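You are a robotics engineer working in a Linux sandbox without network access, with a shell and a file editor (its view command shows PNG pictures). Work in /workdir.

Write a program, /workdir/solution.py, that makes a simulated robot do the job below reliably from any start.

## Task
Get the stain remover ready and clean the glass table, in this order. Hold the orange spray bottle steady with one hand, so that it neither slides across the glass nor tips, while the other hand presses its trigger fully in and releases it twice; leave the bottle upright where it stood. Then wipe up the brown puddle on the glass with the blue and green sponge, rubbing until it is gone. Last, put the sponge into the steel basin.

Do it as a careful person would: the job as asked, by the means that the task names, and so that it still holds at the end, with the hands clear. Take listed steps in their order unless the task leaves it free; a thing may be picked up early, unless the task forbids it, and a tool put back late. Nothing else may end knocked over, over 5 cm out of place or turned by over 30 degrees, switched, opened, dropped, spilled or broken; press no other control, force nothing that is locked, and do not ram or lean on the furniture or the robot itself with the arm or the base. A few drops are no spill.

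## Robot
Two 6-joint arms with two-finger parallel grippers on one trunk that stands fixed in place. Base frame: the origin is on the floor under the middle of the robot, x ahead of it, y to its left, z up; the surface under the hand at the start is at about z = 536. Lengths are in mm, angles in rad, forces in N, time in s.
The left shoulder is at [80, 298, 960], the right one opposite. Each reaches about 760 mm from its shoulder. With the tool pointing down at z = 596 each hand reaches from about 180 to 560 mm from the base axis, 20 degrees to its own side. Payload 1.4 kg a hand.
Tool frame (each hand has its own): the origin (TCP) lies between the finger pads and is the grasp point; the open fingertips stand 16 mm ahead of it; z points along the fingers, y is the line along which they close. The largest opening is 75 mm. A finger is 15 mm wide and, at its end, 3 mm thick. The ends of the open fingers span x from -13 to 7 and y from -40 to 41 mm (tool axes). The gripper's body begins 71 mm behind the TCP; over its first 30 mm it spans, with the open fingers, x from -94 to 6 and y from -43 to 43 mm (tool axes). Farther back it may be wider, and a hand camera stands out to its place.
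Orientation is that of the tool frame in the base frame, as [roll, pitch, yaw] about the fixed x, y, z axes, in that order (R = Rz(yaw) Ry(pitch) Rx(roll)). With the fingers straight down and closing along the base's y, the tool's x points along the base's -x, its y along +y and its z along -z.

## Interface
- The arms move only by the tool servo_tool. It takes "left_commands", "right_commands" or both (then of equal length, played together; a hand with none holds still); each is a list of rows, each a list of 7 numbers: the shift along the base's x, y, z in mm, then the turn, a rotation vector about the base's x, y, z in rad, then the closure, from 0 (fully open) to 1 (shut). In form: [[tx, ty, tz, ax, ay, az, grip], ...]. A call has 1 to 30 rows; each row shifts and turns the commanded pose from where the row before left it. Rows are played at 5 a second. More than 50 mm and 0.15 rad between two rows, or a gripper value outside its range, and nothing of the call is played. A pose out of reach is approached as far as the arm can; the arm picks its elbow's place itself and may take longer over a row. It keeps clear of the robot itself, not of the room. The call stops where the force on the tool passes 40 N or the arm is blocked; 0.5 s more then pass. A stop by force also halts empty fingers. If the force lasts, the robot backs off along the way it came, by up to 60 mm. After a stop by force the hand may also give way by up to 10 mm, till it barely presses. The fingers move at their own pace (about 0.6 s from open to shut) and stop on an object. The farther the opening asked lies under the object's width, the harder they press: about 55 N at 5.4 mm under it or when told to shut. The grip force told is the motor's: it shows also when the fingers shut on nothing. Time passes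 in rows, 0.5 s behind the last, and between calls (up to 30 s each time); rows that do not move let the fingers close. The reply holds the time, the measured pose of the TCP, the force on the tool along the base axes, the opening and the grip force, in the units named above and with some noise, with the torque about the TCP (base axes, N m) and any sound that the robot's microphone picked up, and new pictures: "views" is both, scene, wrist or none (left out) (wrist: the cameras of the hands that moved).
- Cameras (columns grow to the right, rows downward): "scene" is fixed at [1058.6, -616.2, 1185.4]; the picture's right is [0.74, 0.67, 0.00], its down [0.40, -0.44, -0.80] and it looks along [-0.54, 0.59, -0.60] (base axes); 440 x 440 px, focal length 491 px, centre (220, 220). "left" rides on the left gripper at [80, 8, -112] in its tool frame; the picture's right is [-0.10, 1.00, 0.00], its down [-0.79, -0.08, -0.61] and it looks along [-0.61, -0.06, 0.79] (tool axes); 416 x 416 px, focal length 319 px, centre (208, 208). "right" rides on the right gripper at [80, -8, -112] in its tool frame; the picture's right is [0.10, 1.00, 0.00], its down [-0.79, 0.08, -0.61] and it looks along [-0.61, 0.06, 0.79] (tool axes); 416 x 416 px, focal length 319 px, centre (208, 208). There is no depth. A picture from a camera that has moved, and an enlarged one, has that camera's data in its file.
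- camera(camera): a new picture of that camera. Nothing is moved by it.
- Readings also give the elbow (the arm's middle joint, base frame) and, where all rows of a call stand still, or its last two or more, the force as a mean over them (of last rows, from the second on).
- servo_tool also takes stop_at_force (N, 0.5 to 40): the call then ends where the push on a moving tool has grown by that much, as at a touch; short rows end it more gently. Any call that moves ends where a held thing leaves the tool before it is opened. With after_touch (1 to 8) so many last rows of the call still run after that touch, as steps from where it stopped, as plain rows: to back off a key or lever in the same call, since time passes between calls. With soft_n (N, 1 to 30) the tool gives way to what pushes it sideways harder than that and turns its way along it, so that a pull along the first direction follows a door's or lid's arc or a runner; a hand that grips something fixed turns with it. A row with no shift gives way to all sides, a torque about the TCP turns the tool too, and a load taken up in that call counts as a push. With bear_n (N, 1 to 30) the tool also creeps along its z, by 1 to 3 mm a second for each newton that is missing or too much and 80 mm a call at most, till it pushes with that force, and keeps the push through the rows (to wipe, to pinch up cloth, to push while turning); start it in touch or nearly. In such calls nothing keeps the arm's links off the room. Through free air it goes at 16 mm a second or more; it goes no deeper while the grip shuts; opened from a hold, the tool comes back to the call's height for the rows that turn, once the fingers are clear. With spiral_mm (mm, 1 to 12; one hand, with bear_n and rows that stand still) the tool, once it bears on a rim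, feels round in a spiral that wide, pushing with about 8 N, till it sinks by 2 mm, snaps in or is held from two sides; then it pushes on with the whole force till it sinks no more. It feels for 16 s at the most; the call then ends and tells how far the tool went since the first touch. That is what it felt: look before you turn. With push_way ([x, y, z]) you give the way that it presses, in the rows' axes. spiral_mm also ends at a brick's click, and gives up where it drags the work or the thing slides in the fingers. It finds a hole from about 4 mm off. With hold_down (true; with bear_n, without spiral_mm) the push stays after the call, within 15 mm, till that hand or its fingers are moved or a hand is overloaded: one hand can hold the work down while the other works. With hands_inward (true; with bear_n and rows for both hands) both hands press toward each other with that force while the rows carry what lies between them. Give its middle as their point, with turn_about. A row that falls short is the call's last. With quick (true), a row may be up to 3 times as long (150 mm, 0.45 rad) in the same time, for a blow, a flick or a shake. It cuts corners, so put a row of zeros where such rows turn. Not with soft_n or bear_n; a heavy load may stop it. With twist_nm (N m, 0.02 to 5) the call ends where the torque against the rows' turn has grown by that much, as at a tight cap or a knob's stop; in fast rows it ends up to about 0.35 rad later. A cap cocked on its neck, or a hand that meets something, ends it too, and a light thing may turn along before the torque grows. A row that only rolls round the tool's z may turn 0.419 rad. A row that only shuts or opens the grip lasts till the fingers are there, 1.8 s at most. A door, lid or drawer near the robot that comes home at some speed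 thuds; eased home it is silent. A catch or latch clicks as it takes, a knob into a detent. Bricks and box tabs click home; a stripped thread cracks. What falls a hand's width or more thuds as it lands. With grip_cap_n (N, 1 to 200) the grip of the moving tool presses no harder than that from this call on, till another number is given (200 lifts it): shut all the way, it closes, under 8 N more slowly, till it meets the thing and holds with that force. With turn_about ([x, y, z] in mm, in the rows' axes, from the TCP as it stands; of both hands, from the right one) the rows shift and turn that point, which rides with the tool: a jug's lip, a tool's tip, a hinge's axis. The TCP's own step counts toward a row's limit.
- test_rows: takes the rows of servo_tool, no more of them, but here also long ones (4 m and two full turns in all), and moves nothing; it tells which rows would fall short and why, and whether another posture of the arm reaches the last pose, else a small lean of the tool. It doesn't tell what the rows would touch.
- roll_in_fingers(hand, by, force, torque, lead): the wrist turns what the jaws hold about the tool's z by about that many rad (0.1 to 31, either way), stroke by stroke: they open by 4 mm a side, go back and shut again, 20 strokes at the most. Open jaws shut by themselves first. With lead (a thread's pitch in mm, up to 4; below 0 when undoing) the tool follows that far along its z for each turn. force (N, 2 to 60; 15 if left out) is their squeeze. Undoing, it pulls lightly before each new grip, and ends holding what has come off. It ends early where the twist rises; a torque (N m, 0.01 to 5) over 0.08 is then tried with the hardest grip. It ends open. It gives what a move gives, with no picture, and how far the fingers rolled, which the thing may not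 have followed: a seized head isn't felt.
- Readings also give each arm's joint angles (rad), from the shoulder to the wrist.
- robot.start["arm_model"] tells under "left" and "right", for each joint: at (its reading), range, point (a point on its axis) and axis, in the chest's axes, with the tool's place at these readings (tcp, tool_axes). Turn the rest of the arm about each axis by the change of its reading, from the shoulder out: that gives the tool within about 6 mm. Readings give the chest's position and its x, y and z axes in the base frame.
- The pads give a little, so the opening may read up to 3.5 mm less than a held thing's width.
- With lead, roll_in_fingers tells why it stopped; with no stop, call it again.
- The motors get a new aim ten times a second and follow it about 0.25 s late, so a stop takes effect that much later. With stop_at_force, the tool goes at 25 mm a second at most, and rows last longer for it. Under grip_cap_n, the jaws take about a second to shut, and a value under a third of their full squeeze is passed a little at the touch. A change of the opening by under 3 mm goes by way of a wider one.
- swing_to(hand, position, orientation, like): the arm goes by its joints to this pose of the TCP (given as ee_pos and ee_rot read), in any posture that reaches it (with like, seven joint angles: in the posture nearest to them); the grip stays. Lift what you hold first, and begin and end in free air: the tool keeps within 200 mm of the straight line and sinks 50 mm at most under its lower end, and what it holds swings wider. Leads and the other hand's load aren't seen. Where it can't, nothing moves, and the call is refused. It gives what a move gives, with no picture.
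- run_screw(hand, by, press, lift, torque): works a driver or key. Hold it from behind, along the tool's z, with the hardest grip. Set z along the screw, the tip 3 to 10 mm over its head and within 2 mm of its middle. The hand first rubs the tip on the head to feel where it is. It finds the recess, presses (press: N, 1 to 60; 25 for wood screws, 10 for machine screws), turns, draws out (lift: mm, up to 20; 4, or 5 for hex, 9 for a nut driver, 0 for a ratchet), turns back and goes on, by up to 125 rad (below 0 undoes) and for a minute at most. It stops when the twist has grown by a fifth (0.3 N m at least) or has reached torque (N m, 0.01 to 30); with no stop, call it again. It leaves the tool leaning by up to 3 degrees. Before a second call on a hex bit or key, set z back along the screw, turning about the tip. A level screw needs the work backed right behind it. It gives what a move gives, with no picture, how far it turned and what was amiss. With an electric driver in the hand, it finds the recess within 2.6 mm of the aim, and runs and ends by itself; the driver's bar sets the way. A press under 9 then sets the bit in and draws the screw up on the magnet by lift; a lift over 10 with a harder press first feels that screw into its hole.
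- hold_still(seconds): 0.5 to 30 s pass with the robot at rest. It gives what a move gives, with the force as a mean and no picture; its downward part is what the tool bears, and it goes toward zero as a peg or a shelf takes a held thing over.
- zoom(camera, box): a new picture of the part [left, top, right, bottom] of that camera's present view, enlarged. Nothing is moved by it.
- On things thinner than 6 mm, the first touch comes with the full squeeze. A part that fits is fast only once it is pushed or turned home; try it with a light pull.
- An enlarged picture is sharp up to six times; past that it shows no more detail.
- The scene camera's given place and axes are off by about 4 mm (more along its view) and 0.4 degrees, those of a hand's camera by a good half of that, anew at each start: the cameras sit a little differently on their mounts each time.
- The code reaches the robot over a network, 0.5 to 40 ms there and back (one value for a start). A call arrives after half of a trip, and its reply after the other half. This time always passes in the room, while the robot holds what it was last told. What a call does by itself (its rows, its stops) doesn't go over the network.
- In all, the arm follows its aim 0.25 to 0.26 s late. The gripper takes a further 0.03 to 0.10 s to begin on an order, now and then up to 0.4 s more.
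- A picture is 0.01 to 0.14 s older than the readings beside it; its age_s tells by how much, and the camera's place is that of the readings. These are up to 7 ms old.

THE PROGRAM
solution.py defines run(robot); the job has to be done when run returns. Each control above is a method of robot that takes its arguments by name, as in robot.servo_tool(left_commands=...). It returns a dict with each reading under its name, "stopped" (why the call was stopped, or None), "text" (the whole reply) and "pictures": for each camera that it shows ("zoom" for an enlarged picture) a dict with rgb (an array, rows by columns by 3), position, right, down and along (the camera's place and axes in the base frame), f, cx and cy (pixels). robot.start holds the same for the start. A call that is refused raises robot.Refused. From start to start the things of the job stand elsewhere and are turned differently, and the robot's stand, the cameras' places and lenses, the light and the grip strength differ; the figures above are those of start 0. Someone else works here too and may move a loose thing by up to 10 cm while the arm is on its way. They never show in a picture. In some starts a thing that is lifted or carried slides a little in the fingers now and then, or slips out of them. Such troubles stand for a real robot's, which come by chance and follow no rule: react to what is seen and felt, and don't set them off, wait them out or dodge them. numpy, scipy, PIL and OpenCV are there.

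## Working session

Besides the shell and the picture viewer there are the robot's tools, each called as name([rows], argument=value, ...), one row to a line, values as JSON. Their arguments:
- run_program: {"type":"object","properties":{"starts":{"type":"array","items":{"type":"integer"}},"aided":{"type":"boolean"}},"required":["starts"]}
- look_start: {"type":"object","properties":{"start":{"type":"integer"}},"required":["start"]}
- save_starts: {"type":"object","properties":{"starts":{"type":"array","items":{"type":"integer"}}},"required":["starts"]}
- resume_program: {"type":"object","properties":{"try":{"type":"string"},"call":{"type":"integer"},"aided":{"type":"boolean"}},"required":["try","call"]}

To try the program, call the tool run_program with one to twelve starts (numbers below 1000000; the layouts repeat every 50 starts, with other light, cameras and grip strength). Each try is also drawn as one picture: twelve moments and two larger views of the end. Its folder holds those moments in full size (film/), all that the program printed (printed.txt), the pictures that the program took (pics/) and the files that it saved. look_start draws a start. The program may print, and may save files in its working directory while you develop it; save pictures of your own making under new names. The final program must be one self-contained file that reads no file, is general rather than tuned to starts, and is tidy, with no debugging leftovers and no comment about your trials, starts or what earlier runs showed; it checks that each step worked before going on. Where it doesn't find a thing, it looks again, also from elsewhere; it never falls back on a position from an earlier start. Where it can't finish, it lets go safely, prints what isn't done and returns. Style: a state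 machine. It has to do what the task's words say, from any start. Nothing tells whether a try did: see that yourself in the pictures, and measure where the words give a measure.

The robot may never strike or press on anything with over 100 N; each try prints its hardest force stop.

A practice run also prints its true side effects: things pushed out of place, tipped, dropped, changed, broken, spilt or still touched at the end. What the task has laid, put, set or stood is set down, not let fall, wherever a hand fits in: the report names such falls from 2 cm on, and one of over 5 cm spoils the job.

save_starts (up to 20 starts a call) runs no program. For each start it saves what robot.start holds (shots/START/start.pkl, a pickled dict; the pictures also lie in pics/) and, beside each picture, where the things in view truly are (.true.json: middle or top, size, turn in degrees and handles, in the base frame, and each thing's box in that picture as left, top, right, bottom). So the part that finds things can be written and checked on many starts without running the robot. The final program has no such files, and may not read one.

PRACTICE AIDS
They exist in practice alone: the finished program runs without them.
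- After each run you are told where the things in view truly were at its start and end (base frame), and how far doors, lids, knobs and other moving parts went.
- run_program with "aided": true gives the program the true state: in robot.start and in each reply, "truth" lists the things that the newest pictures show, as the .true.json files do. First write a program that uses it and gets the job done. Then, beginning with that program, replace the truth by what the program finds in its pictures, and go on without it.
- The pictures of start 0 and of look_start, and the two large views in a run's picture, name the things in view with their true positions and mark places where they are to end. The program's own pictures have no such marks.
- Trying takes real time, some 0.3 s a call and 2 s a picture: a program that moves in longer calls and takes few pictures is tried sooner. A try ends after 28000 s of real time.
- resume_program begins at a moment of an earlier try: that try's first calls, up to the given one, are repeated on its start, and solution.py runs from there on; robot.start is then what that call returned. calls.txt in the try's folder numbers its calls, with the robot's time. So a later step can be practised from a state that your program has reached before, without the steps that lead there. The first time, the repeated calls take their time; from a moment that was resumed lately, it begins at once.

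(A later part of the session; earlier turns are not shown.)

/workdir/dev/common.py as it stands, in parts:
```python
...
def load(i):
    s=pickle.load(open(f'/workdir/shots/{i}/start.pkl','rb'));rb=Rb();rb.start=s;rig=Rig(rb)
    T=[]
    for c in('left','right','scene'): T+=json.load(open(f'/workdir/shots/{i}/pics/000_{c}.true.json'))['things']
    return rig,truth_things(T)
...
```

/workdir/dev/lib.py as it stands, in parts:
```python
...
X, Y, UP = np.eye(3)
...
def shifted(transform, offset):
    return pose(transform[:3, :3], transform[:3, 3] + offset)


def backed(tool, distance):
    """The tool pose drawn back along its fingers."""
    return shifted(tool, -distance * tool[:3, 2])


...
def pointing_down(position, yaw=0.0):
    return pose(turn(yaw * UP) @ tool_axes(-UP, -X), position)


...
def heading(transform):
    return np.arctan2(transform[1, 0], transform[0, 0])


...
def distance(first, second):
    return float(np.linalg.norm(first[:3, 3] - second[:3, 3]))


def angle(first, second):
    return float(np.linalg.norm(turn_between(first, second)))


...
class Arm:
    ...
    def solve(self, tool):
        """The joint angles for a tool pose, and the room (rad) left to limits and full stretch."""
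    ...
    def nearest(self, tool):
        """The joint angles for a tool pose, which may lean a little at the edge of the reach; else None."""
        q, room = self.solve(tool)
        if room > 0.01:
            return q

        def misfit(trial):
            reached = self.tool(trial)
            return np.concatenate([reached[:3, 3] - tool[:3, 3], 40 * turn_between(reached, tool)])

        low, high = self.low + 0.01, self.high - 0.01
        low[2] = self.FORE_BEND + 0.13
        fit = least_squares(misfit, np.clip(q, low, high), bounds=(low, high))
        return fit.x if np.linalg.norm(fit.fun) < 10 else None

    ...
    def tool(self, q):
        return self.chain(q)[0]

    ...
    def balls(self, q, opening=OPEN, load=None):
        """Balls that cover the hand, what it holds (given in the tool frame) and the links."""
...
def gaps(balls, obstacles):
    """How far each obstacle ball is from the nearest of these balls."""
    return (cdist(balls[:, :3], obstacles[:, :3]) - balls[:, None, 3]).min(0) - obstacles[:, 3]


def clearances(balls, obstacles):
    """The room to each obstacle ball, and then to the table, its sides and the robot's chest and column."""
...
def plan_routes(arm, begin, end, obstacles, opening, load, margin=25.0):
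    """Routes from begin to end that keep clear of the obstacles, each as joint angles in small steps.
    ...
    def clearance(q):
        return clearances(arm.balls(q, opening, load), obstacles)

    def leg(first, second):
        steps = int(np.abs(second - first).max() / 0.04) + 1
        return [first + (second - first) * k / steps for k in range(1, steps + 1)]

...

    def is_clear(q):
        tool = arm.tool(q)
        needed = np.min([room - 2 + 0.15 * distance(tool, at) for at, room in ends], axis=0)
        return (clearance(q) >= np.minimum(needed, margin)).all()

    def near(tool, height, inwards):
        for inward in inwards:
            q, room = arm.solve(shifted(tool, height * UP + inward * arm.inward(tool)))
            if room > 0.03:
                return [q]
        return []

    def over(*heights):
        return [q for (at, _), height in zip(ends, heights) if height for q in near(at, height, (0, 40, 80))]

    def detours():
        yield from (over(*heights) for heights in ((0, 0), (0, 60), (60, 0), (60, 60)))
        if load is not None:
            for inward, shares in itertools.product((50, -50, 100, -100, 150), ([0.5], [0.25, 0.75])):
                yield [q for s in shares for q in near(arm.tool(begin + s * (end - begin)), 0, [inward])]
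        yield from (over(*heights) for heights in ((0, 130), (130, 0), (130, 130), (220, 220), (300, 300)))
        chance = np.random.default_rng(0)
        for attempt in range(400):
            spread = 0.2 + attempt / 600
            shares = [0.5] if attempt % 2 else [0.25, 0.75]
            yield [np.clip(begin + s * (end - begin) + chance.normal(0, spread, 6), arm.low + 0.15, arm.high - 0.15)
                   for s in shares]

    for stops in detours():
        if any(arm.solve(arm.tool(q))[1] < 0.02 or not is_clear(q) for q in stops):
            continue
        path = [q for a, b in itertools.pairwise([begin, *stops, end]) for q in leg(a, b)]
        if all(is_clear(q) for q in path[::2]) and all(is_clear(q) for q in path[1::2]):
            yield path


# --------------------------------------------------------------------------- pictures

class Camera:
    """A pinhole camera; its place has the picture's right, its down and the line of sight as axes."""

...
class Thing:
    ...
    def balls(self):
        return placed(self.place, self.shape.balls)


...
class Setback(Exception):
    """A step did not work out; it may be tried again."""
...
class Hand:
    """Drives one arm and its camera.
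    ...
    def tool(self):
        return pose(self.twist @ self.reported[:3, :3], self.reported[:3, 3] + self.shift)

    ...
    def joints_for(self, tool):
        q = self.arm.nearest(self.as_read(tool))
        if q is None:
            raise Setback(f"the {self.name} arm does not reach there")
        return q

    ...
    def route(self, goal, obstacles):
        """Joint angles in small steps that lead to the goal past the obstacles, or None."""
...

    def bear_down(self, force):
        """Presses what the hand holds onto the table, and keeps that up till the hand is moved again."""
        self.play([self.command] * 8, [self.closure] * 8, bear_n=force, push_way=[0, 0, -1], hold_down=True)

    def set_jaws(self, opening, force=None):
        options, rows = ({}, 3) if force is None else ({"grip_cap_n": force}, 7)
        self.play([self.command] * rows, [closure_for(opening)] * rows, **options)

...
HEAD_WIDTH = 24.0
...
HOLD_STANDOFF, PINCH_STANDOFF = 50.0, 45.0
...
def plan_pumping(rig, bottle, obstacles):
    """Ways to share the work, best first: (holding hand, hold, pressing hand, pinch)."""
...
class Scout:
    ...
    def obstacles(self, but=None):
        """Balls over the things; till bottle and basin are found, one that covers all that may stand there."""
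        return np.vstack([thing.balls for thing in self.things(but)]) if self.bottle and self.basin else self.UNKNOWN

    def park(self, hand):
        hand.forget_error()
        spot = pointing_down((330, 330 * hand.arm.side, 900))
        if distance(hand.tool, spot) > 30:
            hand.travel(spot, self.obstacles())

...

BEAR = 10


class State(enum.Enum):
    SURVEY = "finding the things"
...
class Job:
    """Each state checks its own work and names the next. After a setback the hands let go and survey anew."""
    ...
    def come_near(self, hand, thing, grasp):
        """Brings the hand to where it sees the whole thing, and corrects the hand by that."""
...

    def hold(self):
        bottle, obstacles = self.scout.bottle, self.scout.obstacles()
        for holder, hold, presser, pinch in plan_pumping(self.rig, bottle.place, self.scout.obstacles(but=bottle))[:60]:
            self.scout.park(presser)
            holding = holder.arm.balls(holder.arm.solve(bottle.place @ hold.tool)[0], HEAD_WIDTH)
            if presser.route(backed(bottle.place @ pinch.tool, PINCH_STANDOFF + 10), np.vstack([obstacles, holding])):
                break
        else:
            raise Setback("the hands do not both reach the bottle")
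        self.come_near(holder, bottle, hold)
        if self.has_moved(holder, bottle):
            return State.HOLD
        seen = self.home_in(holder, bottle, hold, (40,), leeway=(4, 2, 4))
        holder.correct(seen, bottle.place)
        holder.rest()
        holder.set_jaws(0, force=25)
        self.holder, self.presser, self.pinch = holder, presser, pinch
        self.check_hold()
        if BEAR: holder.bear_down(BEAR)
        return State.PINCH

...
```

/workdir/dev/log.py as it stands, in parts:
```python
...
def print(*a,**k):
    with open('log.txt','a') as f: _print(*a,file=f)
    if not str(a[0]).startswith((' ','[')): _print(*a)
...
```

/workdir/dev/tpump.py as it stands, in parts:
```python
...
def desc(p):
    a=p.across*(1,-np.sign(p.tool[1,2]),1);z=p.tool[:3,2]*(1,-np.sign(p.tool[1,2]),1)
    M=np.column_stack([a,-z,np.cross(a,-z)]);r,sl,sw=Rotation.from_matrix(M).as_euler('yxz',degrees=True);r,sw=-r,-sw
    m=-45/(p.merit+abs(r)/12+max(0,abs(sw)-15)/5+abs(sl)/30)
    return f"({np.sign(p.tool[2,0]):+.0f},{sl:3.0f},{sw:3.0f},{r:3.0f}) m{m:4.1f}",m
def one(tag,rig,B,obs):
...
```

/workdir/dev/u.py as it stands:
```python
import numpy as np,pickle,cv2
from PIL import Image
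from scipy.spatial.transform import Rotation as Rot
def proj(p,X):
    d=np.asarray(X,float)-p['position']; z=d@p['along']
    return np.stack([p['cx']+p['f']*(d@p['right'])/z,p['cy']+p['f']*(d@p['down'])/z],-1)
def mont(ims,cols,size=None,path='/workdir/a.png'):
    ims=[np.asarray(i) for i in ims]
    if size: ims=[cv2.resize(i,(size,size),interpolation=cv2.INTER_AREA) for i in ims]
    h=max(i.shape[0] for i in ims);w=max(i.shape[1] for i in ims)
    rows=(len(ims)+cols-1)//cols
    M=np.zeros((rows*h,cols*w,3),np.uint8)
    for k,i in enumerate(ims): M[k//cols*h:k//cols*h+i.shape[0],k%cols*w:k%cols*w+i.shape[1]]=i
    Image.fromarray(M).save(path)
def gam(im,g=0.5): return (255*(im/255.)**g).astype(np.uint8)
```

```bash
cd /workdir; cut -c1-250 runs/025_start20/log.txt; echo; cut -c1-250 runs/025_start25/log.txt; echo; head -20 runs/025_start1/log.txt | cut -c1-200
```

```text
[0] t=0 survey
     [6] fit orange 224 scene [593.  181.1] 0.91
     [7] rim [ 520. -258.] 0.58
     [8] rim [ 522. -256.] 0.51
     [10] fit blue-green 32 scene [548.5 419.1] 0.98
     [10] fit blue-green 62 scene [565.6 397. ] 0.60
    bottle [593.  181.1] err[0.2 9. ] -0d basin [ 522. -256.] err[4. 9.] 0d sponge [548.5 419.1] err[2.5 9.1] 0d B[591.0, 164.0, 648.0] 77.0 0
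[10] t=4 hold
     [14] see right orange [0.86, 0.86] c0.88 d[-5.4  6.3 10.2] r[-0.7 -2.7  1.4] rel[162.3   5.4 155.1] sh[0. 0. 0.] tw[0. 0. 0.]
     home right [ 41.9   0.  214.5] z [-0.98, -0.0, -0.17]  room0.27 gap208
     [17] see right orange [0.92, 0.92] c0.88 d[ 0.4 -1.7  1.2] r[-0.7 -0.4  0.1] rel[ 96.3   0.5 219.9] sh[  1.7  -5.6 -10.9] tw[ 0.7  2.7 -1.4]
     [19] see right orange [0.93] c0.87 d[-0.5 -0.4 -0.7] r[ 0.1 -0.4 -0.3] rel[ 80.9   0.1 221.8] sh[  1.7  -5.6 -10.9] tw[ 0.7  2.7 -1.4]
     [22] see right orange [0.95] c0.92 d[-1.7 -0.7  1.5] r[ 0.3 -0.1 -0.5] rel[ 40.9   2.  214.1] sh[  1.7  -5.6 -10.9] tw[ 0.7  2.7 -1.4]
     [26] see right orange [0.95] c0.92 d[ 0.5 -0.4  0.8] r[ 0.3  0.2 -0.3] rel[ 41.   -1.2 213.5] sh[  1.7  -5.6 -10.9] tw[ 0.7  2.7 -1.4]
     miss [0.9 1.2 1.1] [-0.3 -0.2  0.3]
       ~28 right rows7 B[589.0, 165.0, 649.0] 77.0 1 trig-0.0 open23.8 23.3 L[328.9, 331.0, 899.4] [2.0, -0.7, -0.4] R[578.7, 143.5, 762.0] [0.6, 0.9, 0.9]
       ~29 right rows8 B[593.0, 170.0, 649.0] 78.0 0 trig-0.0 open23.8 23.5 L[328.8, 331.0, 899.4] [2.6, 0.4, -0.2] R[582.6, 149.3, 760.5] [1.6, -0.2, 3.5]
    bottle [593.  181.1] err[-1.7  3. ] -1d basin [ 522. -256.] err[4. 9.] 0d sponge [548.5 419.1] err[2.5 9.1] 0d B[593.0, 170.0, 649.0] 78.0 0 holder right 23.8 23.5
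[29] t=35 reach_trigger
     [33] see left orange [0.83, 0.83] c0.65 d[ 3.4 -5.3 -2.9] r[ 1.7  0.2 -1.1] rel[   8.2 -133.6  138.2] sh[0. 0. 0.] tw[0. 0. 0.]
     home left [ 14.6  -9.8 149.1] z [0.0, 0.98, -0.21] (-1, 12,  0,  0) m 2.7 room0.11 gap6
     [36] see left orange [0.95, 0.95] c0.91 d[2.4 2.6 1.3] r[ 0.4 -1.   0.1] rel[ 16.7 -63.5 161. ] sh[-3.8  2.4  1.8] tw[-1.7 -0.2  1.1]
     [39] see left orange [0.96] c0.92 d[0.6 2.  0.1] r[ 0.1 -0.1  0.1] rel[ 17.6 -50.3 156.3] sh[-3.8  2.4  1.8] tw[-1.7 -0.2  1.1]
     [41] see left orange [0.97] c0.93 d[ 0.1 -0.2  0. ] r[ 0.3 -0.1  0.5] rel[ 14.  -30.6 154.7] sh[-3.8  2.4  1.8] tw[-1.7 -0.2  1.1]
     [44] see left orange [0.97] c0.94 d[ 0.6 -0.1  0.9] r[0.  0.2 0.2] rel[ 13.8 -11.3 147.8] sh[-3.8  2.4  1.8] tw[-1.7 -0.2  1.1]
     [46] see left orange [0.97] c0.94 d[-0.3 -1.2  0.2] r[0.1 0.1 0.1] rel[ 13.8 -10.  148.7] sh[-3.8  2.4  1.8] tw[-1.7 -0.2  1.1]
     miss [ 0.4  0.8 -0.1] [ 0.   0.2 -0.4]
       ~47 left rows3 B[596.0, 174.0, 649.0] 78.0 1 trig-0.0 open67.8 0.0 L[587.6, 170.6, 685.2] [-1.3, 0.7, -1.0] R[584.5, 153.3, 759.4] [-5.0, -3.9, 8.1]
    B[596.0, 174.0, 649.0] 78.0 1
[47] t=53 pump
       ~48 left rows7 B[596.0, 174.0, 649.0] 79.0 1 trig20.0 open47.7 44.2 L[588.2, 180.2, 682.7] [-0.3, -0.8, 2.0] R[584.6, 153.4, 759.5] [-3.9, -3.5, 8.1]
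     trigger 47.7 44.2 62.0 49.4 20.0 [596.0, 174.0, 649.0]
       ~49 left rows7 B[597.0, 175.0, 649.0] 78.0 1 trig-0.0 open67.7 0.0 L[588.1, 170.4, 684.7] [-1.0, 0.3, -2.0] R[585.2, 153.6, 759.3] [-3.0, -3.7, 6.6]
     trigger 67.7 0.0 62.0 49.4 -0.0 [597.0, 175.0, 649.0]
    B[597.0, 175.0, 649.0] 78.0 1
[49] t=58 pump
       ~50 left rows7 B[597.0, 174.0, 649.0] 78.0 1 trig20.0 open44.4 37.3 L[587.8, 180.2, 681.8] [0.4, -0.7, 0.4] R[585.5, 153.5, 759.5] [-2.3, -2.1, 6.9]
     trigger 44.4 37.3 62.0 49.4 20.0 [597.0, 174.0, 649.0]
       ~51 left rows7 B[598.0, 176.0, 649.0] 78.0 2 trig-0.0 open68.6 0.1 L[587.0, 169.9, 683.6] [-1.1, 1.6, -1.8] R[586.0, 154.1, 759.8] [-2.4, -1.6, 7.1]
     trigger 68.6 0.1 62.0 49.4 -0.0 [598.0, 176.0, 649.0]
    B[598.0, 176.0, 649.0] 78.0 2
[51] t=62 release
       ~53 left rows3 B[598.0, 176.0, 649.0] 78.0 2 trig-0.0 open74.9 0.1 L[586.9, 170.3, 683.3] [0.2, 0.4, -0.8] R[586.0, 154.1, 759.8] [-2.9, -1.7, 6.6]
       ~54 left rows6 B[598.0, 176.0, 649.0] 78.0 2 trig-0.0 open74.9 0.1 L[531.9, 181.9, 692.1] [2.3, -0.3, -4.4] R[586.0, 154.1, 759.8] [-2.4, -1.8, 6.0]
       ~59 right rows3 B[615.0, 187.0, 648.0] 79.0 0 trig-0.0 open74.9 0.0 L[330.7, 329.3, 899.9] [-0.2, -0.8, -2.1] R[586.7, 156.8, 724.9] [0.3, -0.4, -0.2]
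       ~60 right rows6 B[615.0, 187.0, 648.0] 79.0 0 trig-0.0 open74.9 0.0 L[330.8, 329.4, 900.0] [0.6, 0.0, -1.6] R[571.7, 103.2, 686.3] [6.0, 3.6, -6.0]
     [61] see right orange [0.08, 0.93] c0.91 d[27.3 16.5  0.5] r[-0.1  0.3  1.5] rel[103.9 -23.8 135.9] sh[  4.3  -2.7 -13.5] tw[ 0.7  3.3 -0.4]
    bottle [593.  181.1] err[-23.6 -14. ] -2d basin [ 522. -256.] err[4. 9.] 0d sponge [548.5 419.1] err[2.5 9.1] 0d B[615.0, 187.0, 648.0] 79.0 0
[63] t=84 survey
     [65] fit orange 224 scene [617.3 203.7] 0.91
     [66] rim [ 520. -258.] 0.58
     [67] rim [ 522. -256.] 0.51
     [69] fit blue-green 32 scene [548.7 419.2] 0.98
     [69] fit blue-green 62 scene [561.7 395.3] 0.62
    bottle [617.3 203.7] err[0.8 8.6] -0d basin [ 522. -256.] err[4. 9.] 0d sponge [548.7 419.2] err[2.7 9.2] 0d B[615.0, 187.0, 648.0] 79.0 0
Not done: the bottle has not stayed in its place; the puddle is not gone; the sponge is not in the basin.

[0] t=0 survey
     [6] fit orange 224 scene [639.3  44.3] 0.89
     [7] rim [ 534. -200.] 0.85
     [8] rim [ 534. -198.] 0.77
     [10] fit blue-green 32 scene [576.5 247.5] 0.98
     [10] fit blue-green 62 scene [580.4 265.8] 0.50
    bottle [639.3  44.3] err[3.8 9. ] -0d basin [ 534. -198.] err[ 8. 14.] 0d sponge [576.5 247.5] err[4.5 7.5] 0d B[641.0, 29.0, 648.0] 131.0 0
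[10] t=4 hold
     [14] see left orange [0.69, 0.73] c0.85 d[-11.8 -12.2  18.4] r[-4.1 -4.1 -1.8] rel[-138.7   14.4  132.1] sh[0. 0. 0.] tw[0. 0. 0.]
     home left [-27.    0.  206.2] z [1.0, 0.0, -0.0]  room0.04 gap372
     [17] see left orange [0.68, 0.71] c0.83 d[-7.2 -1.   6.1] r[-1.9 -2.9 -1.5] rel[-74.7   4.8 204.4] sh[ 6.5 11.6 -4.7] tw[4.1 4.1 1.8]
     [19] see left orange [0.69] c0.83 d[ 0.7 -1.4  0.4] r[-0.1  0.3 -0.2] rel[-68.2   0.1 205. ] sh[ 6.5 11.6 -4.7] tw[4.1 4.1 1.8]
     [23] see left orange [0.81] c0.91 d[-2.1  1.8  3.9] r[-0.   0.   0.1] rel[-24.    1.3 201.6] sh[ 6.5 11.6 -4.7] tw[4.1 4.1 1.8]
     [28] see left orange [0.76] c0.87 d[-0.3  0.5 -0.2] r[ 0.2  0.1 -0.3] rel[-25.9  -0.6 206.7] sh[ 6.5 11.6 -4.7] tw[4.1 4.1 1.8]
     miss [-0.4 -0.6  1.1] [ 2.1  2.  -0.4]
       ~30 left rows7 B[640.0, 28.0, 648.0] 129.0 0 trig-0.0 open24.0 25.3 L[604.4, 55.8, 755.0] [-1.6, 0.8, 1.2] R[329.8, -329.1, 901.0] [1.9, 0.0, 0.5]
       ~31 left rows8 B[646.0, 24.0, 648.0] 127.0 0 trig-0.0 open24.0 25.3 L[609.9, 51.5, 752.7] [-5.2, 1.5, 8.0] R[329.8, -329.1, 901.0] [1.5, 0.1, 0.0]
    bottle [639.3  44.3] err[-1.7 13.7] 4d basin [ 534. -198.] err[ 8. 14.] 0d sponge [576.5 247.5] err[4.5 7.5] 0d B[646.0, 24.0, 648.0] 127.0 0 holder left 24.0 25.3
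[31] t=41 reach_trigger
     [34] see right orange [0.82, 0.82] c0.64 d[  9.4 -14.6 -16.8] r[-0.4  2.5 -0.1] rel[   7.4 -126.7  163.3] sh[0. 0. 0.] tw[0. 0. 0.]
     home right [ 15.8  -9.4 149.1] z [-0.11, 0.93, -0.34] (-1, 20,  7, -0) m 3.3 room0.36 gap7
     [37] see right orange [0.92, 0.92] c0.83 d[ 7.9 -5.   1. ] r[-1.2  0.3 -2. ] rel[ 14.9 -64.7 163. ] sh[-9.8 14.3 12.2] tw[ 0.4 -2.5  0.1]
     [39] see right orange [0.93] c0.85 d[-4.1  1.5 -1.7] r[ 0.3 -0.2  0.1] rel[ 23.3 -44.4 164.8] sh[-9.8 14.3 12.2] tw[ 0.4 -2.5  0.1]
     [41] see right orange [0.93] c0.85 d[-0.  -0.7 -0.4] r[-0.3  0.  -0.2] rel[ 18.8 -30.6 157.1] sh[-9.8 14.3 12.2] tw[ 0.4 -2.5  0.1]
     [45] see right orange [0.92] c0.85 d[ 2.1 -0.6  1.7] r[-0.2 -0.1 -0.7] rel[ 13.6  -9.8 146.6] sh[-9.8 14.3 12.2] tw[ 0.4 -2.5  0.1]
     [50] see right orange [0.92] c0.85 d[0.7 0.5 1. ] r[ 0.  -0.1 -0.4] rel[ 15.2  -9.5 148. ] sh[-9.8 14.3 12.2] tw[ 0.4 -2.5  0.1]
     miss [1.1 0.7 0.4] [-0.   0.   0.6]
       ~51 right rows3 B[649.0, 22.0, 649.0] 127.0 1 trig-0.0 open67.9 0.1 L[612.5, 49.2, 752.0] [-3.7, 1.6, 8.1] R[657.8, 7.1, 673.7] [0.6, 0.2, -2.1]
    B[649.0, 22.0, 649.0] 127.0 1
[51] t=59 pump
       ~52 right rows7 B[649.0, 20.0, 649.0] 126.0 2 trig20.0 open51.6 45.0 L[611.6, 48.3, 752.2] [-2.9, 1.0, 6.8] R[653.1, 9.8, 673.2] [8.1, 1.1, -0.7]
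     trigger 51.6 45.0 61.9 51.5 20.0 [649.0, 20.0, 649.0]
       ~53 right rows7 B[650.0, 20.0, 649.0] 126.0 1 trig-0.0 open68.0 0.0 L[612.1, 48.7, 752.2] [-3.0, 0.5, 8.1] R[658.5, 3.2, 673.2] [1.0, 0.5, -0.7]
     trigger 68.0 0.0 61.9 51.5 -0.0 [650.0, 20.0, 649.0]
    B[650.0, 20.0, 649.0] 126.0 1
[53] t=63 pump
       ~54 right rows7 B[650.0, 19.0, 649.0] 126.0 2 trig20.0 open51.3 44.9 L[611.8, 48.3, 752.2] [-3.7, 1.6, 7.6] R[653.1, 9.3, 672.7] [7.4, 2.4, -0.5]
     trigger 51.3 44.9 61.9 51.5 20.0 [650.0, 19.0, 649.0]
       ~55 right rows7 B[650.0, 20.0, 649.0] 126.0 2 trig-0.0 open67.5 0.0 L[612.4, 48.6, 752.2] [-2.1, 0.7, 7.4] R[658.2, 4.5, 671.5] [-1.9, -0.8, 1.5]
     trigger 67.5 0.0 61.9 51.5 -0.0 [650.0, 20.0, 649.0]
    B[650.0, 20.0, 649.0] 126.0 2
[55] t=67 release
       ~57 right rows3 B[650.0, 20.0, 649.0] 126.0 2 trig-0.0 open74.7 0.1 L[612.5, 48.6, 752.2] [-2.1, 1.2, 7.2] R[658.7, 3.6, 671.5] [-1.2, -0.8, -0.5]
       ~58 right rows6 B[650.0, 20.0, 649.0] 126.0 2 trig-0.0 open74.7 0.1 L[612.5, 48.6, 752.2] [-3.4, 1.1, 6.3] R[624.1, -35.2, 690.4] [7.7, 4.4, -6.7]
   ! text 61 servo_tool left hand out of reach, approached as far as the arm can: row 1 (row 1: joint 4 at its end (1 is at the shoulder); short by 9.0 mm and 0.087 rad)
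   ! text 62 servo_tool left hand out of reach, approached as far as the arm can: row 1 (row 1: joint 4 at its end (1 is at the shoulder); short by 0.0 mm and 0.087 rad)
       ~62 left rows3 B[652.0, 20.0, 649.0] 126.0 0 trig-0.0 open75.0 0.1 L[613.7, 48.3, 752.6] [3.2, 0.2, -4.9] R[332.4, -330.4, 902.3] [2.9, 0.5, 0.1]
   ! text 63 servo_tool left hand out of reach, approached as far as the arm can: row 1 (row 1: joint 4 at its end (1 is at the shoulder); short by 35.0 mm and 0.052 rad)
       ~63 left rows6 B[653.0, 21.0, 648.0] 126.0 0 trig-0.0 open75.0 0.1 L[613.6, 48.3, 752.5] [1.6, -0.3, -3.9] R[332.4, -330.4, 902.3] [3.5, 0.7, 0.6]
    bottle [639.3  44.3] err[-8.8 16.6] 5d basin [ 534. -198.] err[ 8. 14.] 0d sponge [576.5 247.5] err[4.5 7.5] 0d B[653.0, 21.0, 648.0] 126.0 0
Setback while letting go of the bottle: the left arm fell short
   ! text 64 test_rows left hand would fall short: row 1, 2, 3, 4 (row 1: joint 4 at its end (1 is at the shoulder); short by 37.0 mm and 0.0 rad; another posture of the arm reaches the last pose)
   ! text 65 test_rows left hand would fall short: row 1, 2, 3, 4 (row 1: joint 4 at its end (1 is at the shoulder); short by 37.0 mm and 0.0 rad; another posture of the arm reaches the last pose)
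   ! text 66 test_rows left hand would fall short: row 1, 2, 3, 4, 5, 6, 7 (row 1: joint 4 at its end (1 is at the shoulder); short by 27.0 mm and 0.0 rad; another posture of the arm reaches the last pose)
   ! text 67 test_rows left hand would fall short: row 1, 2, 3, 4, 5, 6, 7, 8 (row 1: joint 4 at its end (1 is at the shoulder); short by 45.0 mm and 0.0 rad; another posture of the arm reaches the last pose)
[70] t=88 survey
     [72] fit orange 224 scene [652.2  37.1] 0.90
     [73] rim [ 534. -200.] 0.86
     [74] rim [ 534. -198.] 0.77
     [76] fit blue-green 32 scene [576.5 247.5] 0.98
     [76] fit blue-green 62 scene [577.8 262.1] 0.48
    bottle [652.2  37.1] err[4.  9.4] 1d basin [ 534. -198.] err[ 8. 14.] 0d sponge [576.5 247.5] err[4.5 7.5] 0d B[653.0, 21.0, 648.0] 126.0 0
Not done: the puddle is not gone; the sponge is not in the basin.

[0] t=0 survey
     [6] fit orange 224 scene [421.5 -11.3] 0.89
     [7] rim [ 478. -320.] 0.78
     [8] rim [ 480. -318.] 0.76
     [10] fit blue-green 32 scene [519.5 150.6] 0.99
     [10] fit blue-green 62 scene [516.2 159. ] 0.54
    bottle [421.5 -11.3] err[-6.6  0.8] -0d basin [ 480. -318.] err[-7. -1.] 0d sponge [519.5 150.6] err[-4.5  1.6] -1d B[434.0, -18.0, 648.0] 135.0 0
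[10] t=4 hold
    bottle [421.5 -11.3] err[-6.6  0.8] -0d basin [ 480. -318.] err[-7. -1.] 0d sponge [519.5 150.6] err[-4.5  1.6] -1d B[434.0, -18.0, 648.0] 135.0 0
Setback while taking hold of the bottle: the hands do not both reach the bottle
[10] t=4 survey
     [12] fit orange 224 scene [421.5 -11.4] 0.89
     [13] rim [ 478. -320.] 0.78
     [14] rim [ 480. -318.] 0.76
     [16] fit blue-green 32 scene [519.5 150.6] 0.99
     [16] fit blue-green 62 scene [516.2 159.1] 0.55
    bottle [421.5 -11.4] err[-6.6  0.8] -0d basin [ 480. -318.] err[-7. -1.] 0d sponge [519.5 150.6] err[-4.5  1.6] -1d B[434.0, -18.0, 648.0] 135.0 0
[16] t=4 hold
    bottle [421.5 -11.4] err[-6.6  0.8] -0d basin [ 480. -318.] err[-7. -1.] 0d sponge [519.5 150.6] err[-4.5  1.6] -1d B[434.0, -18.0, 648.0] 135.0 0
Setback while taking hold of the bottle: the hands do not both reach the bottle
```

```bash
cd /workdir/dev; cat > t.py <<'E'
from common import *
import glob
np.set_printoptions(precision=4)
for i in(1,2,5):
    rig,T=load(i);E=[]
    for f in glob.glob(f'/workdir/runs/019_start{i}/see_*.pkl'):
        d=pickle.load(open(f,'rb'));h=getattr(rig,d['hand']);E.append(h.arm.solve(d['reported'])[0]-d['q'])
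    print(np.mean(E,0),np.abs(E).max(0))
rig,T=load(25)
for f in sorted(glob.glob('/workdir/runs/025_start25/see_*.pkl'))[:5]:
    d=pickle.load(open(f,'rb'));print(d['q'])
for i in(1,5):
    rig,T=load(i);B=T['bottle'].place;obs=np.vstack([T['basin'].balls,T['sponge'].balls])
    pl=plan_pumping(rig,B,obs);print(len({id(p[3]) for p in pl[:60]}))
    ho,h,pr,p=pl[0];holding=ho.arm.balls(ho.arm.solve(B@h.tool)[0],24)
    O=np.vstack([obs,T['bottle'].balls,holding]);begin=pr.arm.solve(pointing_down((330,330*pr.arm.side,900)))[0];end=pr.joints_for(backed(B@p.tool,55))
    print(begin,end,clearances(pr.arm.balls(end),O).min(),clearances(pr.arm.balls(end),O)[-4:])
    t=time.time();r=next(plan_routes(pr.arm,begin,end,O,75,None),None);print(r and len(r),time.time()-t)
E
python3 t.py
```

```text
[ 0.0002  0.0005 -0.0001 -0.0004  0.0002  0.    ] [0.0019 0.0026 0.0069 0.0067 0.0035 0.0027]
[ 0.0002 -0.0003  0.0012 -0.0005  0.0004 -0.    ] [0.0012 0.0143 0.0292 0.0197 0.0033 0.0048]
[ 0.0002 -0.      0.0004 -0.0001  0.0002  0.0005] [0.0016 0.0027 0.0062 0.015  0.0026 0.0084]
[ 0.1558  1.1287  1.8495 -0.7543  1.0021 -0.4073]
[ 0.1763  1.2994  1.7781 -1.512   0.8341  0.0008]
[ 0.1883  1.3231  1.7395 -1.5293  0.8171 -0.0004]
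[ 0.2447  1.431   1.5253 -1.5251  0.8887  0.0602]
[ 0.2449  1.4014  1.563  -1.5228  0.8906  0.0592]
5
[-0.0953  0.2117  1.9133  1.0166  1.5708 -0.0953] [ 1.1434  1.4798  0.8431  0.9982  2.5728 -1.0096] 16.76397277068802 [137.4222 338.6642  45.4349  45.3954]
None 1.450540542602539
10
[-0.0953  0.2117  1.9133  1.0166  1.5708 -0.0953] [ 1.0142  1.4809  1.471  -1.0976  2.8895  0.4495] 24.72943348509058 [ 47.9141 340.6082  44.2081  76.5872]
None 1.308232069015503
```

```bash
cd /workdir/dev; cat > t.py <<'E'
from common import *
np.set_printoptions(precision=2)
for i in(1,5):
    rig,T=load(i);B=T['bottle'].place;obs=np.vstack([T['basin'].balls,T['sponge'].balls])
    pl=plan_pumping(rig,B,obs)
    ho,h,pr,p=pl[0];holding=ho.arm.balls(ho.arm.solve(B@h.tool)[0],24)
    print(ho.name,ho.arm.solve(B@h.tool)[0],(B@p.tool)[:3,2])
    O=np.vstack([obs,T['bottle'].balls,holding]);begin=pr.arm.solve(pointing_down((330,330*pr.arm.side,900)))[0];end=pr.joints_for(backed(B@p.tool,55))
    n=len(obs);m=n+len(T['bottle'].balls)
    for s in np.linspace(0,1,11):
        q=begin+s*(end-begin);c=clearances(pr.arm.balls(q),O);print(round(s,1),pr.arm.tool(q)[:3,3].round(),'obs',c[:n].min().round(),'bottle',c[n:m].min().round(),'holder',c[m:-4].min().round(),c[m:-4].argmin(),c[-4:].round())
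E
python3 t.py
```

```text
right [0.5  1.1  1.12 0.97 1.4  1.28] [ 0.73  0.44 -0.53]
0.0 [330. 330. 900.] obs 371.0 bottle 311.0 holder 229.0 25 [347. 161. 149. 190.]
0.1 [359. 316. 889.] obs 346.0 bottle 279.0 holder 196.0 25 [332. 184. 160. 190.]
0.2 [388. 295. 876.] obs 320.0 bottle 236.0 holder 157.0 25 [316. 216. 154. 187.]
0.3 [413. 267. 862.] obs 293.0 bottle 189.0 holder 118.0 25 [299. 238. 146. 180.]
0.4 [435. 232. 846.] obs 266.0 bottle 140.0 holder 82.0 25 [282. 254. 135. 170.]
0.5 [450. 190. 829.] obs 243.0 bottle 90.0 holder 41.0 27 [264. 271. 124. 158.]
0.6 [458. 144. 812.] obs 226.0 bottle 41.0 holder -1.0 22 [246. 290. 110. 143.]
0.7 [457.  95. 793.] obs 211.0 bottle 5.0 holder -29.0 15 [226. 308.  96. 125.]
0.8 [446.  45. 774.] obs 201.0 bottle 7.0 holder -26.0 8 [196. 325.  81. 102.]
0.9 [425.  -3. 755.] obs 151.0 bottle -7.0 holder -17.0 8 [166. 339.  65.  76.]
1.0 [395. -49. 735.] obs 117.0 bottle 17.0 holder 22.0 6 [137. 339.  45.  45.]
right [0.62 1.23 0.81 1.07 2.09 1.5 ] [ 0.95  0.31 -0.07]
0.0 [330. 330. 900.] obs 366.0 bottle 330.0 holder 220.0 25 [347. 161. 149. 190.]
0.1 [388. 319. 869.] obs 309.0 bottle 288.0 holder 181.0 26 [311. 181. 141. 191.]
0.2 [442. 295. 842.] obs 258.0 bottle 241.0 holder 141.0 25 [279. 212. 149. 188.]
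0.3 [489. 259. 816.] obs 219.0 bottle 190.0 holder 104.0 26 [251. 234. 146. 183.]
0.4 [525. 215. 794.] obs 194.0 bottle 137.0 holder 45.0 26 [228. 249. 135. 176.]
0.5 [548. 165. 773.] obs 176.0 bottle 86.0 holder -14.0 26 [208. 265. 124. 165.]
0.6 [558. 113. 754.] obs 174.0 bottle 39.0 holder -38.0 22 [192. 282. 110. 153.]
0.7 [552.  62. 736.] obs 170.0 bottle -7.0 holder -29.0 15 [154. 299.  96. 138.]
0.8 [532.  17. 718.] obs 159.0 bottle -15.0 holder -26.0 14 [114. 315.  81. 122.]
0.9 [501. -20. 699.] obs 140.0 bottle -8.0 holder 8.0 0 [ 79. 329.  64. 100.]
1.0 [460. -47. 679.] obs 143.0 bottle 25.0 holder 53.0 0 [ 48. 341.  44.  77.]
```

```bash
cd /workdir; python3 - <<'E'
p='src/20_arm.py';s=open(p).read()
a=s.index('    def is_clear(q):')
s=s[:a]+'''    def is_clear(q):
        tool = arm.tool(q)
        needed = np.min([room - 2 + 0.15 * distance(tool, at) for at, room in ends], axis=0)
        return (clearance(q) >= np.minimum(needed, margin)).all()

    def near(tool, height, inwards):
        for inward in inwards:
            q, room = arm.solve(shifted(tool, height * UP + inward * arm.inward(tool)))
            if room > 0.05:
                return [q]
        return []

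    def over(*heights):
        return [q for (at, _), height in zip(ends, heights) if height for q in near(at, height, (0, 40, 80))]

    def grow(tree, target):
        """Extends the nearest branch toward the target as far as that is clear, and gives the branch."""
        branch = min(tree, key=lambda stops: np.linalg.norm(stops[-1] - target))
        steps = list(itertools.takewhile(is_clear, leg(branch[-1], target)))
        tree += [[*branch, q] for q in steps[::-4]]
        return [*branch, *steps[-1:]]

    def shortened(stops):
        """The fewest of these stops, without the first and the last, that keep the route clear."""
        reach = next(k for k in range(len(stops) - 1, 0, -1) if k == 1 or all(map(is_clear, leg(stops[0], stops[k]))))
        return [] if reach == len(stops) - 1 else [stops[reach], *shortened(stops[reach:])]

    def detours():
        yield from (over(*heights) for heights in ((0, 0), (0, 60), (60, 0), (60, 60)))
        for inward, shares in itertools.product((50, -50, 100, -100, 150), ([0.5], [0.25, 0.75])):
            yield [q for s in shares for q in near(arm.tool(begin + s * (end - begin)), 0, [inward])]
        yield from (over(*heights) for heights in ((0, 130), (130, 0), (130, 130), (220, 220), (300, 300)))
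        chance, trees = np.random.default_rng(0), ([[begin]], [[end]])
        for attempt in range(500):
            target = begin + chance.uniform(-0.1, 1.1) * (end - begin) + chance.normal(0, 0.2 + attempt / 1200, 6)
            if arm.solve(arm.tool(target))[1] > 0.1 and (np.clip(target, arm.low, arm.high) == target).all():
                first = grow(trees[attempt % 2], target)
                second = grow(trees[1 - attempt % 2], first[-1])
                if np.allclose(first[-1], second[-1]):
                    yield shortened(second + first[-2::-1] if attempt % 2 else first + second[-2::-1])

    for stops in detours():
        path = [q for a, b in itertools.pairwise([begin, *stops, end]) for q in leg(a, b)]
        if all(map(is_clear, [*stops, *path[::2], *path[1::2]])):
            yield path
'''
s=s.replace('''        if room > 0.01:
            return q
''','''        if room > 0.04:
            return q
''').replace("low, high = self.low + 0.01, self.high - 0.01\n        low[2] = self.FORE_BEND + 0.13","low, high = self.low + 0.04, self.high - 0.04\n        low[2] = self.FORE_BEND + 0.16")
open(p,'w').write(s)
p='src/50_motion.py';s=open(p).read()
a=s.index('\n    def bear_down');b=s.index('\n    def set_jaws')
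s=s[:a]+s[b:]
open(p,'w').write(s)
p='src/70_job.py';s=open(p).read()
s=s.replace("        if BEAR: holder.bear_down(BEAR)\n","").replace("BEAR = 10\n\n\n","").replace("holder.set_jaws(0, force=25)","holder.set_jaws(0, force=50)")
a=s.index('    def hold(self):');b=s.index('        self.come_near(holder, bottle, hold)')
s=s[:a]+'''    def share_work(self):
        """The best way to hold and pinch the bottle for which the pressing hand has a route past the holding one."""
        place, blocked = self.scout.bottle.place, []
        for holder, hold, presser, pinch in plan_pumping(self.rig, place, self.scout.obstacles(but=self.scout.bottle)):
            if any(hand is presser and angle(first, hold.tool) + angle(second, pinch.tool) < 0.5
                   for hand, first, second in blocked):
                continue
            holding = holder.arm.balls(holder.arm.solve(place @ hold.tool)[0], HEAD_WIDTH)
            if presser.route(backed(place @ pinch.tool, PINCH_STANDOFF + 10), np.vstack([self.scout.obstacles(), holding])):
                return holder, hold, presser, pinch
            blocked.append((presser, hold.tool, pinch.tool))
        raise Setback("the hands do not both reach the bottle")

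    def hold(self):
        for hand in self.rig.hands:
            self.scout.park(hand)
        bottle = self.scout.bottle
        holder, hold, presser, pinch = self.share_work()
'''+s[b:]
open(p,'w').write(s)
E
cd dev; cat ../src/[0-9]* > lib.py; cat > troute.py <<'E'
from common import *
np.set_printoptions(precision=2)
for i in range(30):
    rig,T=load(i);B=T['bottle'].place;obs=np.vstack([T['basin'].balls,T['sponge'].balls])
    pl=plan_pumping(rig,B,obs)
    ho,h,pr,p=pl[0];holding=ho.arm.balls(ho.arm.solve(B@h.tool)[0],24)
    O=np.vstack([obs,T['bottle'].balls,holding]);begin=pr.arm.solve(pointing_down((330,330*pr.arm.side,900)))[0];end=pr.joints_for(backed(B@p.tool,55))
    t=time.time();r=next(plan_routes(pr.arm,begin,end,O,75,None),None);print(i,pr.name,end,r and len(r),int(np.abs(end-begin).max()/.04)+1,round(time.time()-t,1),flush=True)
E
OMP_NUM_THREADS=1 python3 troute.py
```

```text
0 left [-0.18  1.57  0.79  0.78  0.42  1.39] 41 38 0.2
1 left [ 1.14  1.48  0.84  1.    2.57 -1.01] None 32 1.4
2 left [0.04 1.54 0.86 0.29 0.47 1.71] 49 46 0.1
3 left [0.24 1.49 0.98 0.56 0.42 1.51] 41 41 0.0
4 right [0.06 1.61 0.71 0.99 0.43 1.55] 42 42 0.0
5 left [ 1.01  1.48  1.47 -1.1   2.89  0.45] 58 53 1.4
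6 left [ 0.91  1.62  1.26 -1.31  2.78 -0.17] 72 59 0.4
7 left [ 0.44  1.36  1.88 -1.5   1.04  0.09] 64 63 0.1
8 left [ 0.12  1.73  0.91 -1.07  0.18 -0.  ] 53 53 0.0
9 left [ 0.59  1.39  1.83 -1.49  1.91 -0.12] 69 63 0.1
10 left [ 0.16  1.32  2.   -1.4   0.43 -0.14] 62 61 0.1
11 left [0.09 1.78 0.54 1.22 0.3  1.16] 40 40 0.0
12 left [ 0.32  1.27  2.06 -1.5   1.14  0.07] 64 63 0.1
13 left [ 0.34  1.58  1.18 -0.91  0.26 -0.44] 63 49 0.1
14 right [ 0.69  1.56  1.48 -1.46  2.24 -0.17] 72 63 0.1
15 right [0.22 1.48 0.97 1.32 0.71 0.82] 32 32 0.0
16 right [ 0.65  1.4   1.77 -1.5   1.87  0.03] 64 63 0.1
17 left [ 0.31  1.37  1.88 -1.5   0.92  0.07] 64 63 0.1
18 left [ 1.14  1.35  1.19  0.56  2.58 -1.62] None 39 1.5
19 left [ 0.9   1.31  1.92 -1.5   1.81  0.04] 69 63 0.2
20 left [ 0.27  1.16  2.2  -1.5   1.61  0.19] 63 63 0.0
21 left [0.46 1.48 1.   0.46 0.43 1.61] 43 43 0.0
22 right [ 0.95  1.5   1.28 -0.94  2.59  0.41] 73 49 0.6
23 right [ 1.04  1.47  1.41 -1.07  2.84  0.23] 62 53 0.4
24 right [ 0.98  1.3   1.68  0.12  2.86 -1.44] None 34 1.9
25 right [ 0.37  1.27  1.52 -0.83  1.13 -0.17] 47 47 0.0
26 right [ 0.75  1.35  1.85 -1.48  1.4  -0.02] 63 63 0.1
27 left [ 1.22  1.29  1.04  0.73  2.3  -1.51] None 36 1.4
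28 right [ 0.86  1.5   1.39 -1.25  1.81  0.19] 57 57 0.1
29 left [ 0.23  1.63  1.04 -0.81  0.25 -0.45] 63 46 0.1
```

```bash
cd /workdir/dev; cat > troute.py <<'E'
from tpump import *
np.set_printoptions(precision=2)
Hand.can_follow=lambda s,p:True
def parked(i):
    rig,T=load(i);j=Job(rig.robot);j.scout.bottle,j.scout.basin,j.scout.sponge=T['bottle'],T['basin'],T['sponge']
    for h in j.rig.hands:
        P=pointing_down((330,330*h.arm.side,900));j.rig.reading[h.name+'_ee_pos']=P[:3,3];j.rig.reading[h.name+'_ee_rot']=Rotation.from_matrix(P[:3,:3]).as_euler('xyz')
    return j,T
def show(tag,j):
    B=j.scout.bottle.place;t=time.time()
    try: ho,h,pr,p=j.share_work()
    except Setback: print(tag,B[:2,3].round(),round(np.degrees(heading(B))),'NONE',round(time.time()-t));return
    qa,ra=ho.arm.solve(B@h.tool);qb,rb=pr.arm.solve(B@p.tool);g=gaps(ho.arm.balls(qa,24),pr.arm.balls(qb)).min()
    print(tag,B[:2,3].round(),round(np.degrees(heading(B))),f"hold {ho.name[0]} pitch{np.degrees(np.arctan2(h.tool[0,2],-h.tool[2,2])):4.0f} x{h.tool[0,3]:4.0f} room{ra:.2f} | {desc(p)[0]} room{rb:.2f} gap{g:.0f} t{time.time()-t:.1f}",qb,flush=True)
if __name__=='__main__':
  for i in eval(sys.argv[1]): show(i,parked(i)[0])
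E
OMP_NUM_THREADS=1 python3 troute.py "1,18,24,27"; sed -i 's/for attempt in range(500):/for attempt in range(2500):/; s/attempt \/ 1200/attempt % 500 \/ 1200/' lib.py;  OMP_NUM_THREADS=1 python3 troute.py "1,18,24,27"
```

```text
1 [428. -12.] -45 hold r pitch   0 x   5 room0.59 | (+1, 32,-21, 20) m 4.7 room0.20 gap27 t16.5 [0.37 1.56 0.8  0.86 0.56 1.13]
18 [446. -31.] -102 hold r pitch -20 x  -4 room0.91 | (+1, 24, 35, 10) m 7.5 room0.31 gap17 t10.0 [ 1.06  1.49  1.12  0.29  2.71 -1.67]
24 [ 450. -126.] 99 hold l pitch -50 x   9 room0.93 | (+1, 16, 42, 20) m 5.9 room0.19 gap23 t5.9 [ 0.85  1.35  1.72 -0.39  2.83 -1.7 ]
27 [400. -97.] -68 NONE 7
1 [428. -12.] -45 hold r pitch -10 x   6 room0.49 | (+1, 32,-14, 20) m 6.7 room0.31 gap23 t11.7 [ 1.05  1.5   0.93  0.74  2.58 -1.19]
18 [446. -31.] -102 hold r pitch   0 x   5 room0.36 | (+1, 32, 35, -0) m 7.5 room0.26 gap24 t7.7 [ 1.05  1.42  1.19  0.34  2.57 -1.8 ]
24 [ 450. -126.] 99 hold l pitch -30 x   8 room0.32 | (+1, 16, 42, 10) m 7.5 room0.16 gap19 t4.1 [ 0.84  1.35  1.76 -0.45  2.82 -1.9 ]
27 [400. -97.] -68 hold r pitch -50 x  41 room0.18 | (+1, 48,-14, 20) m 5.2 room0.46 gap8 t30.3 [ 1.15  1.32  1.16  0.41  2.27 -1.6 ]
```

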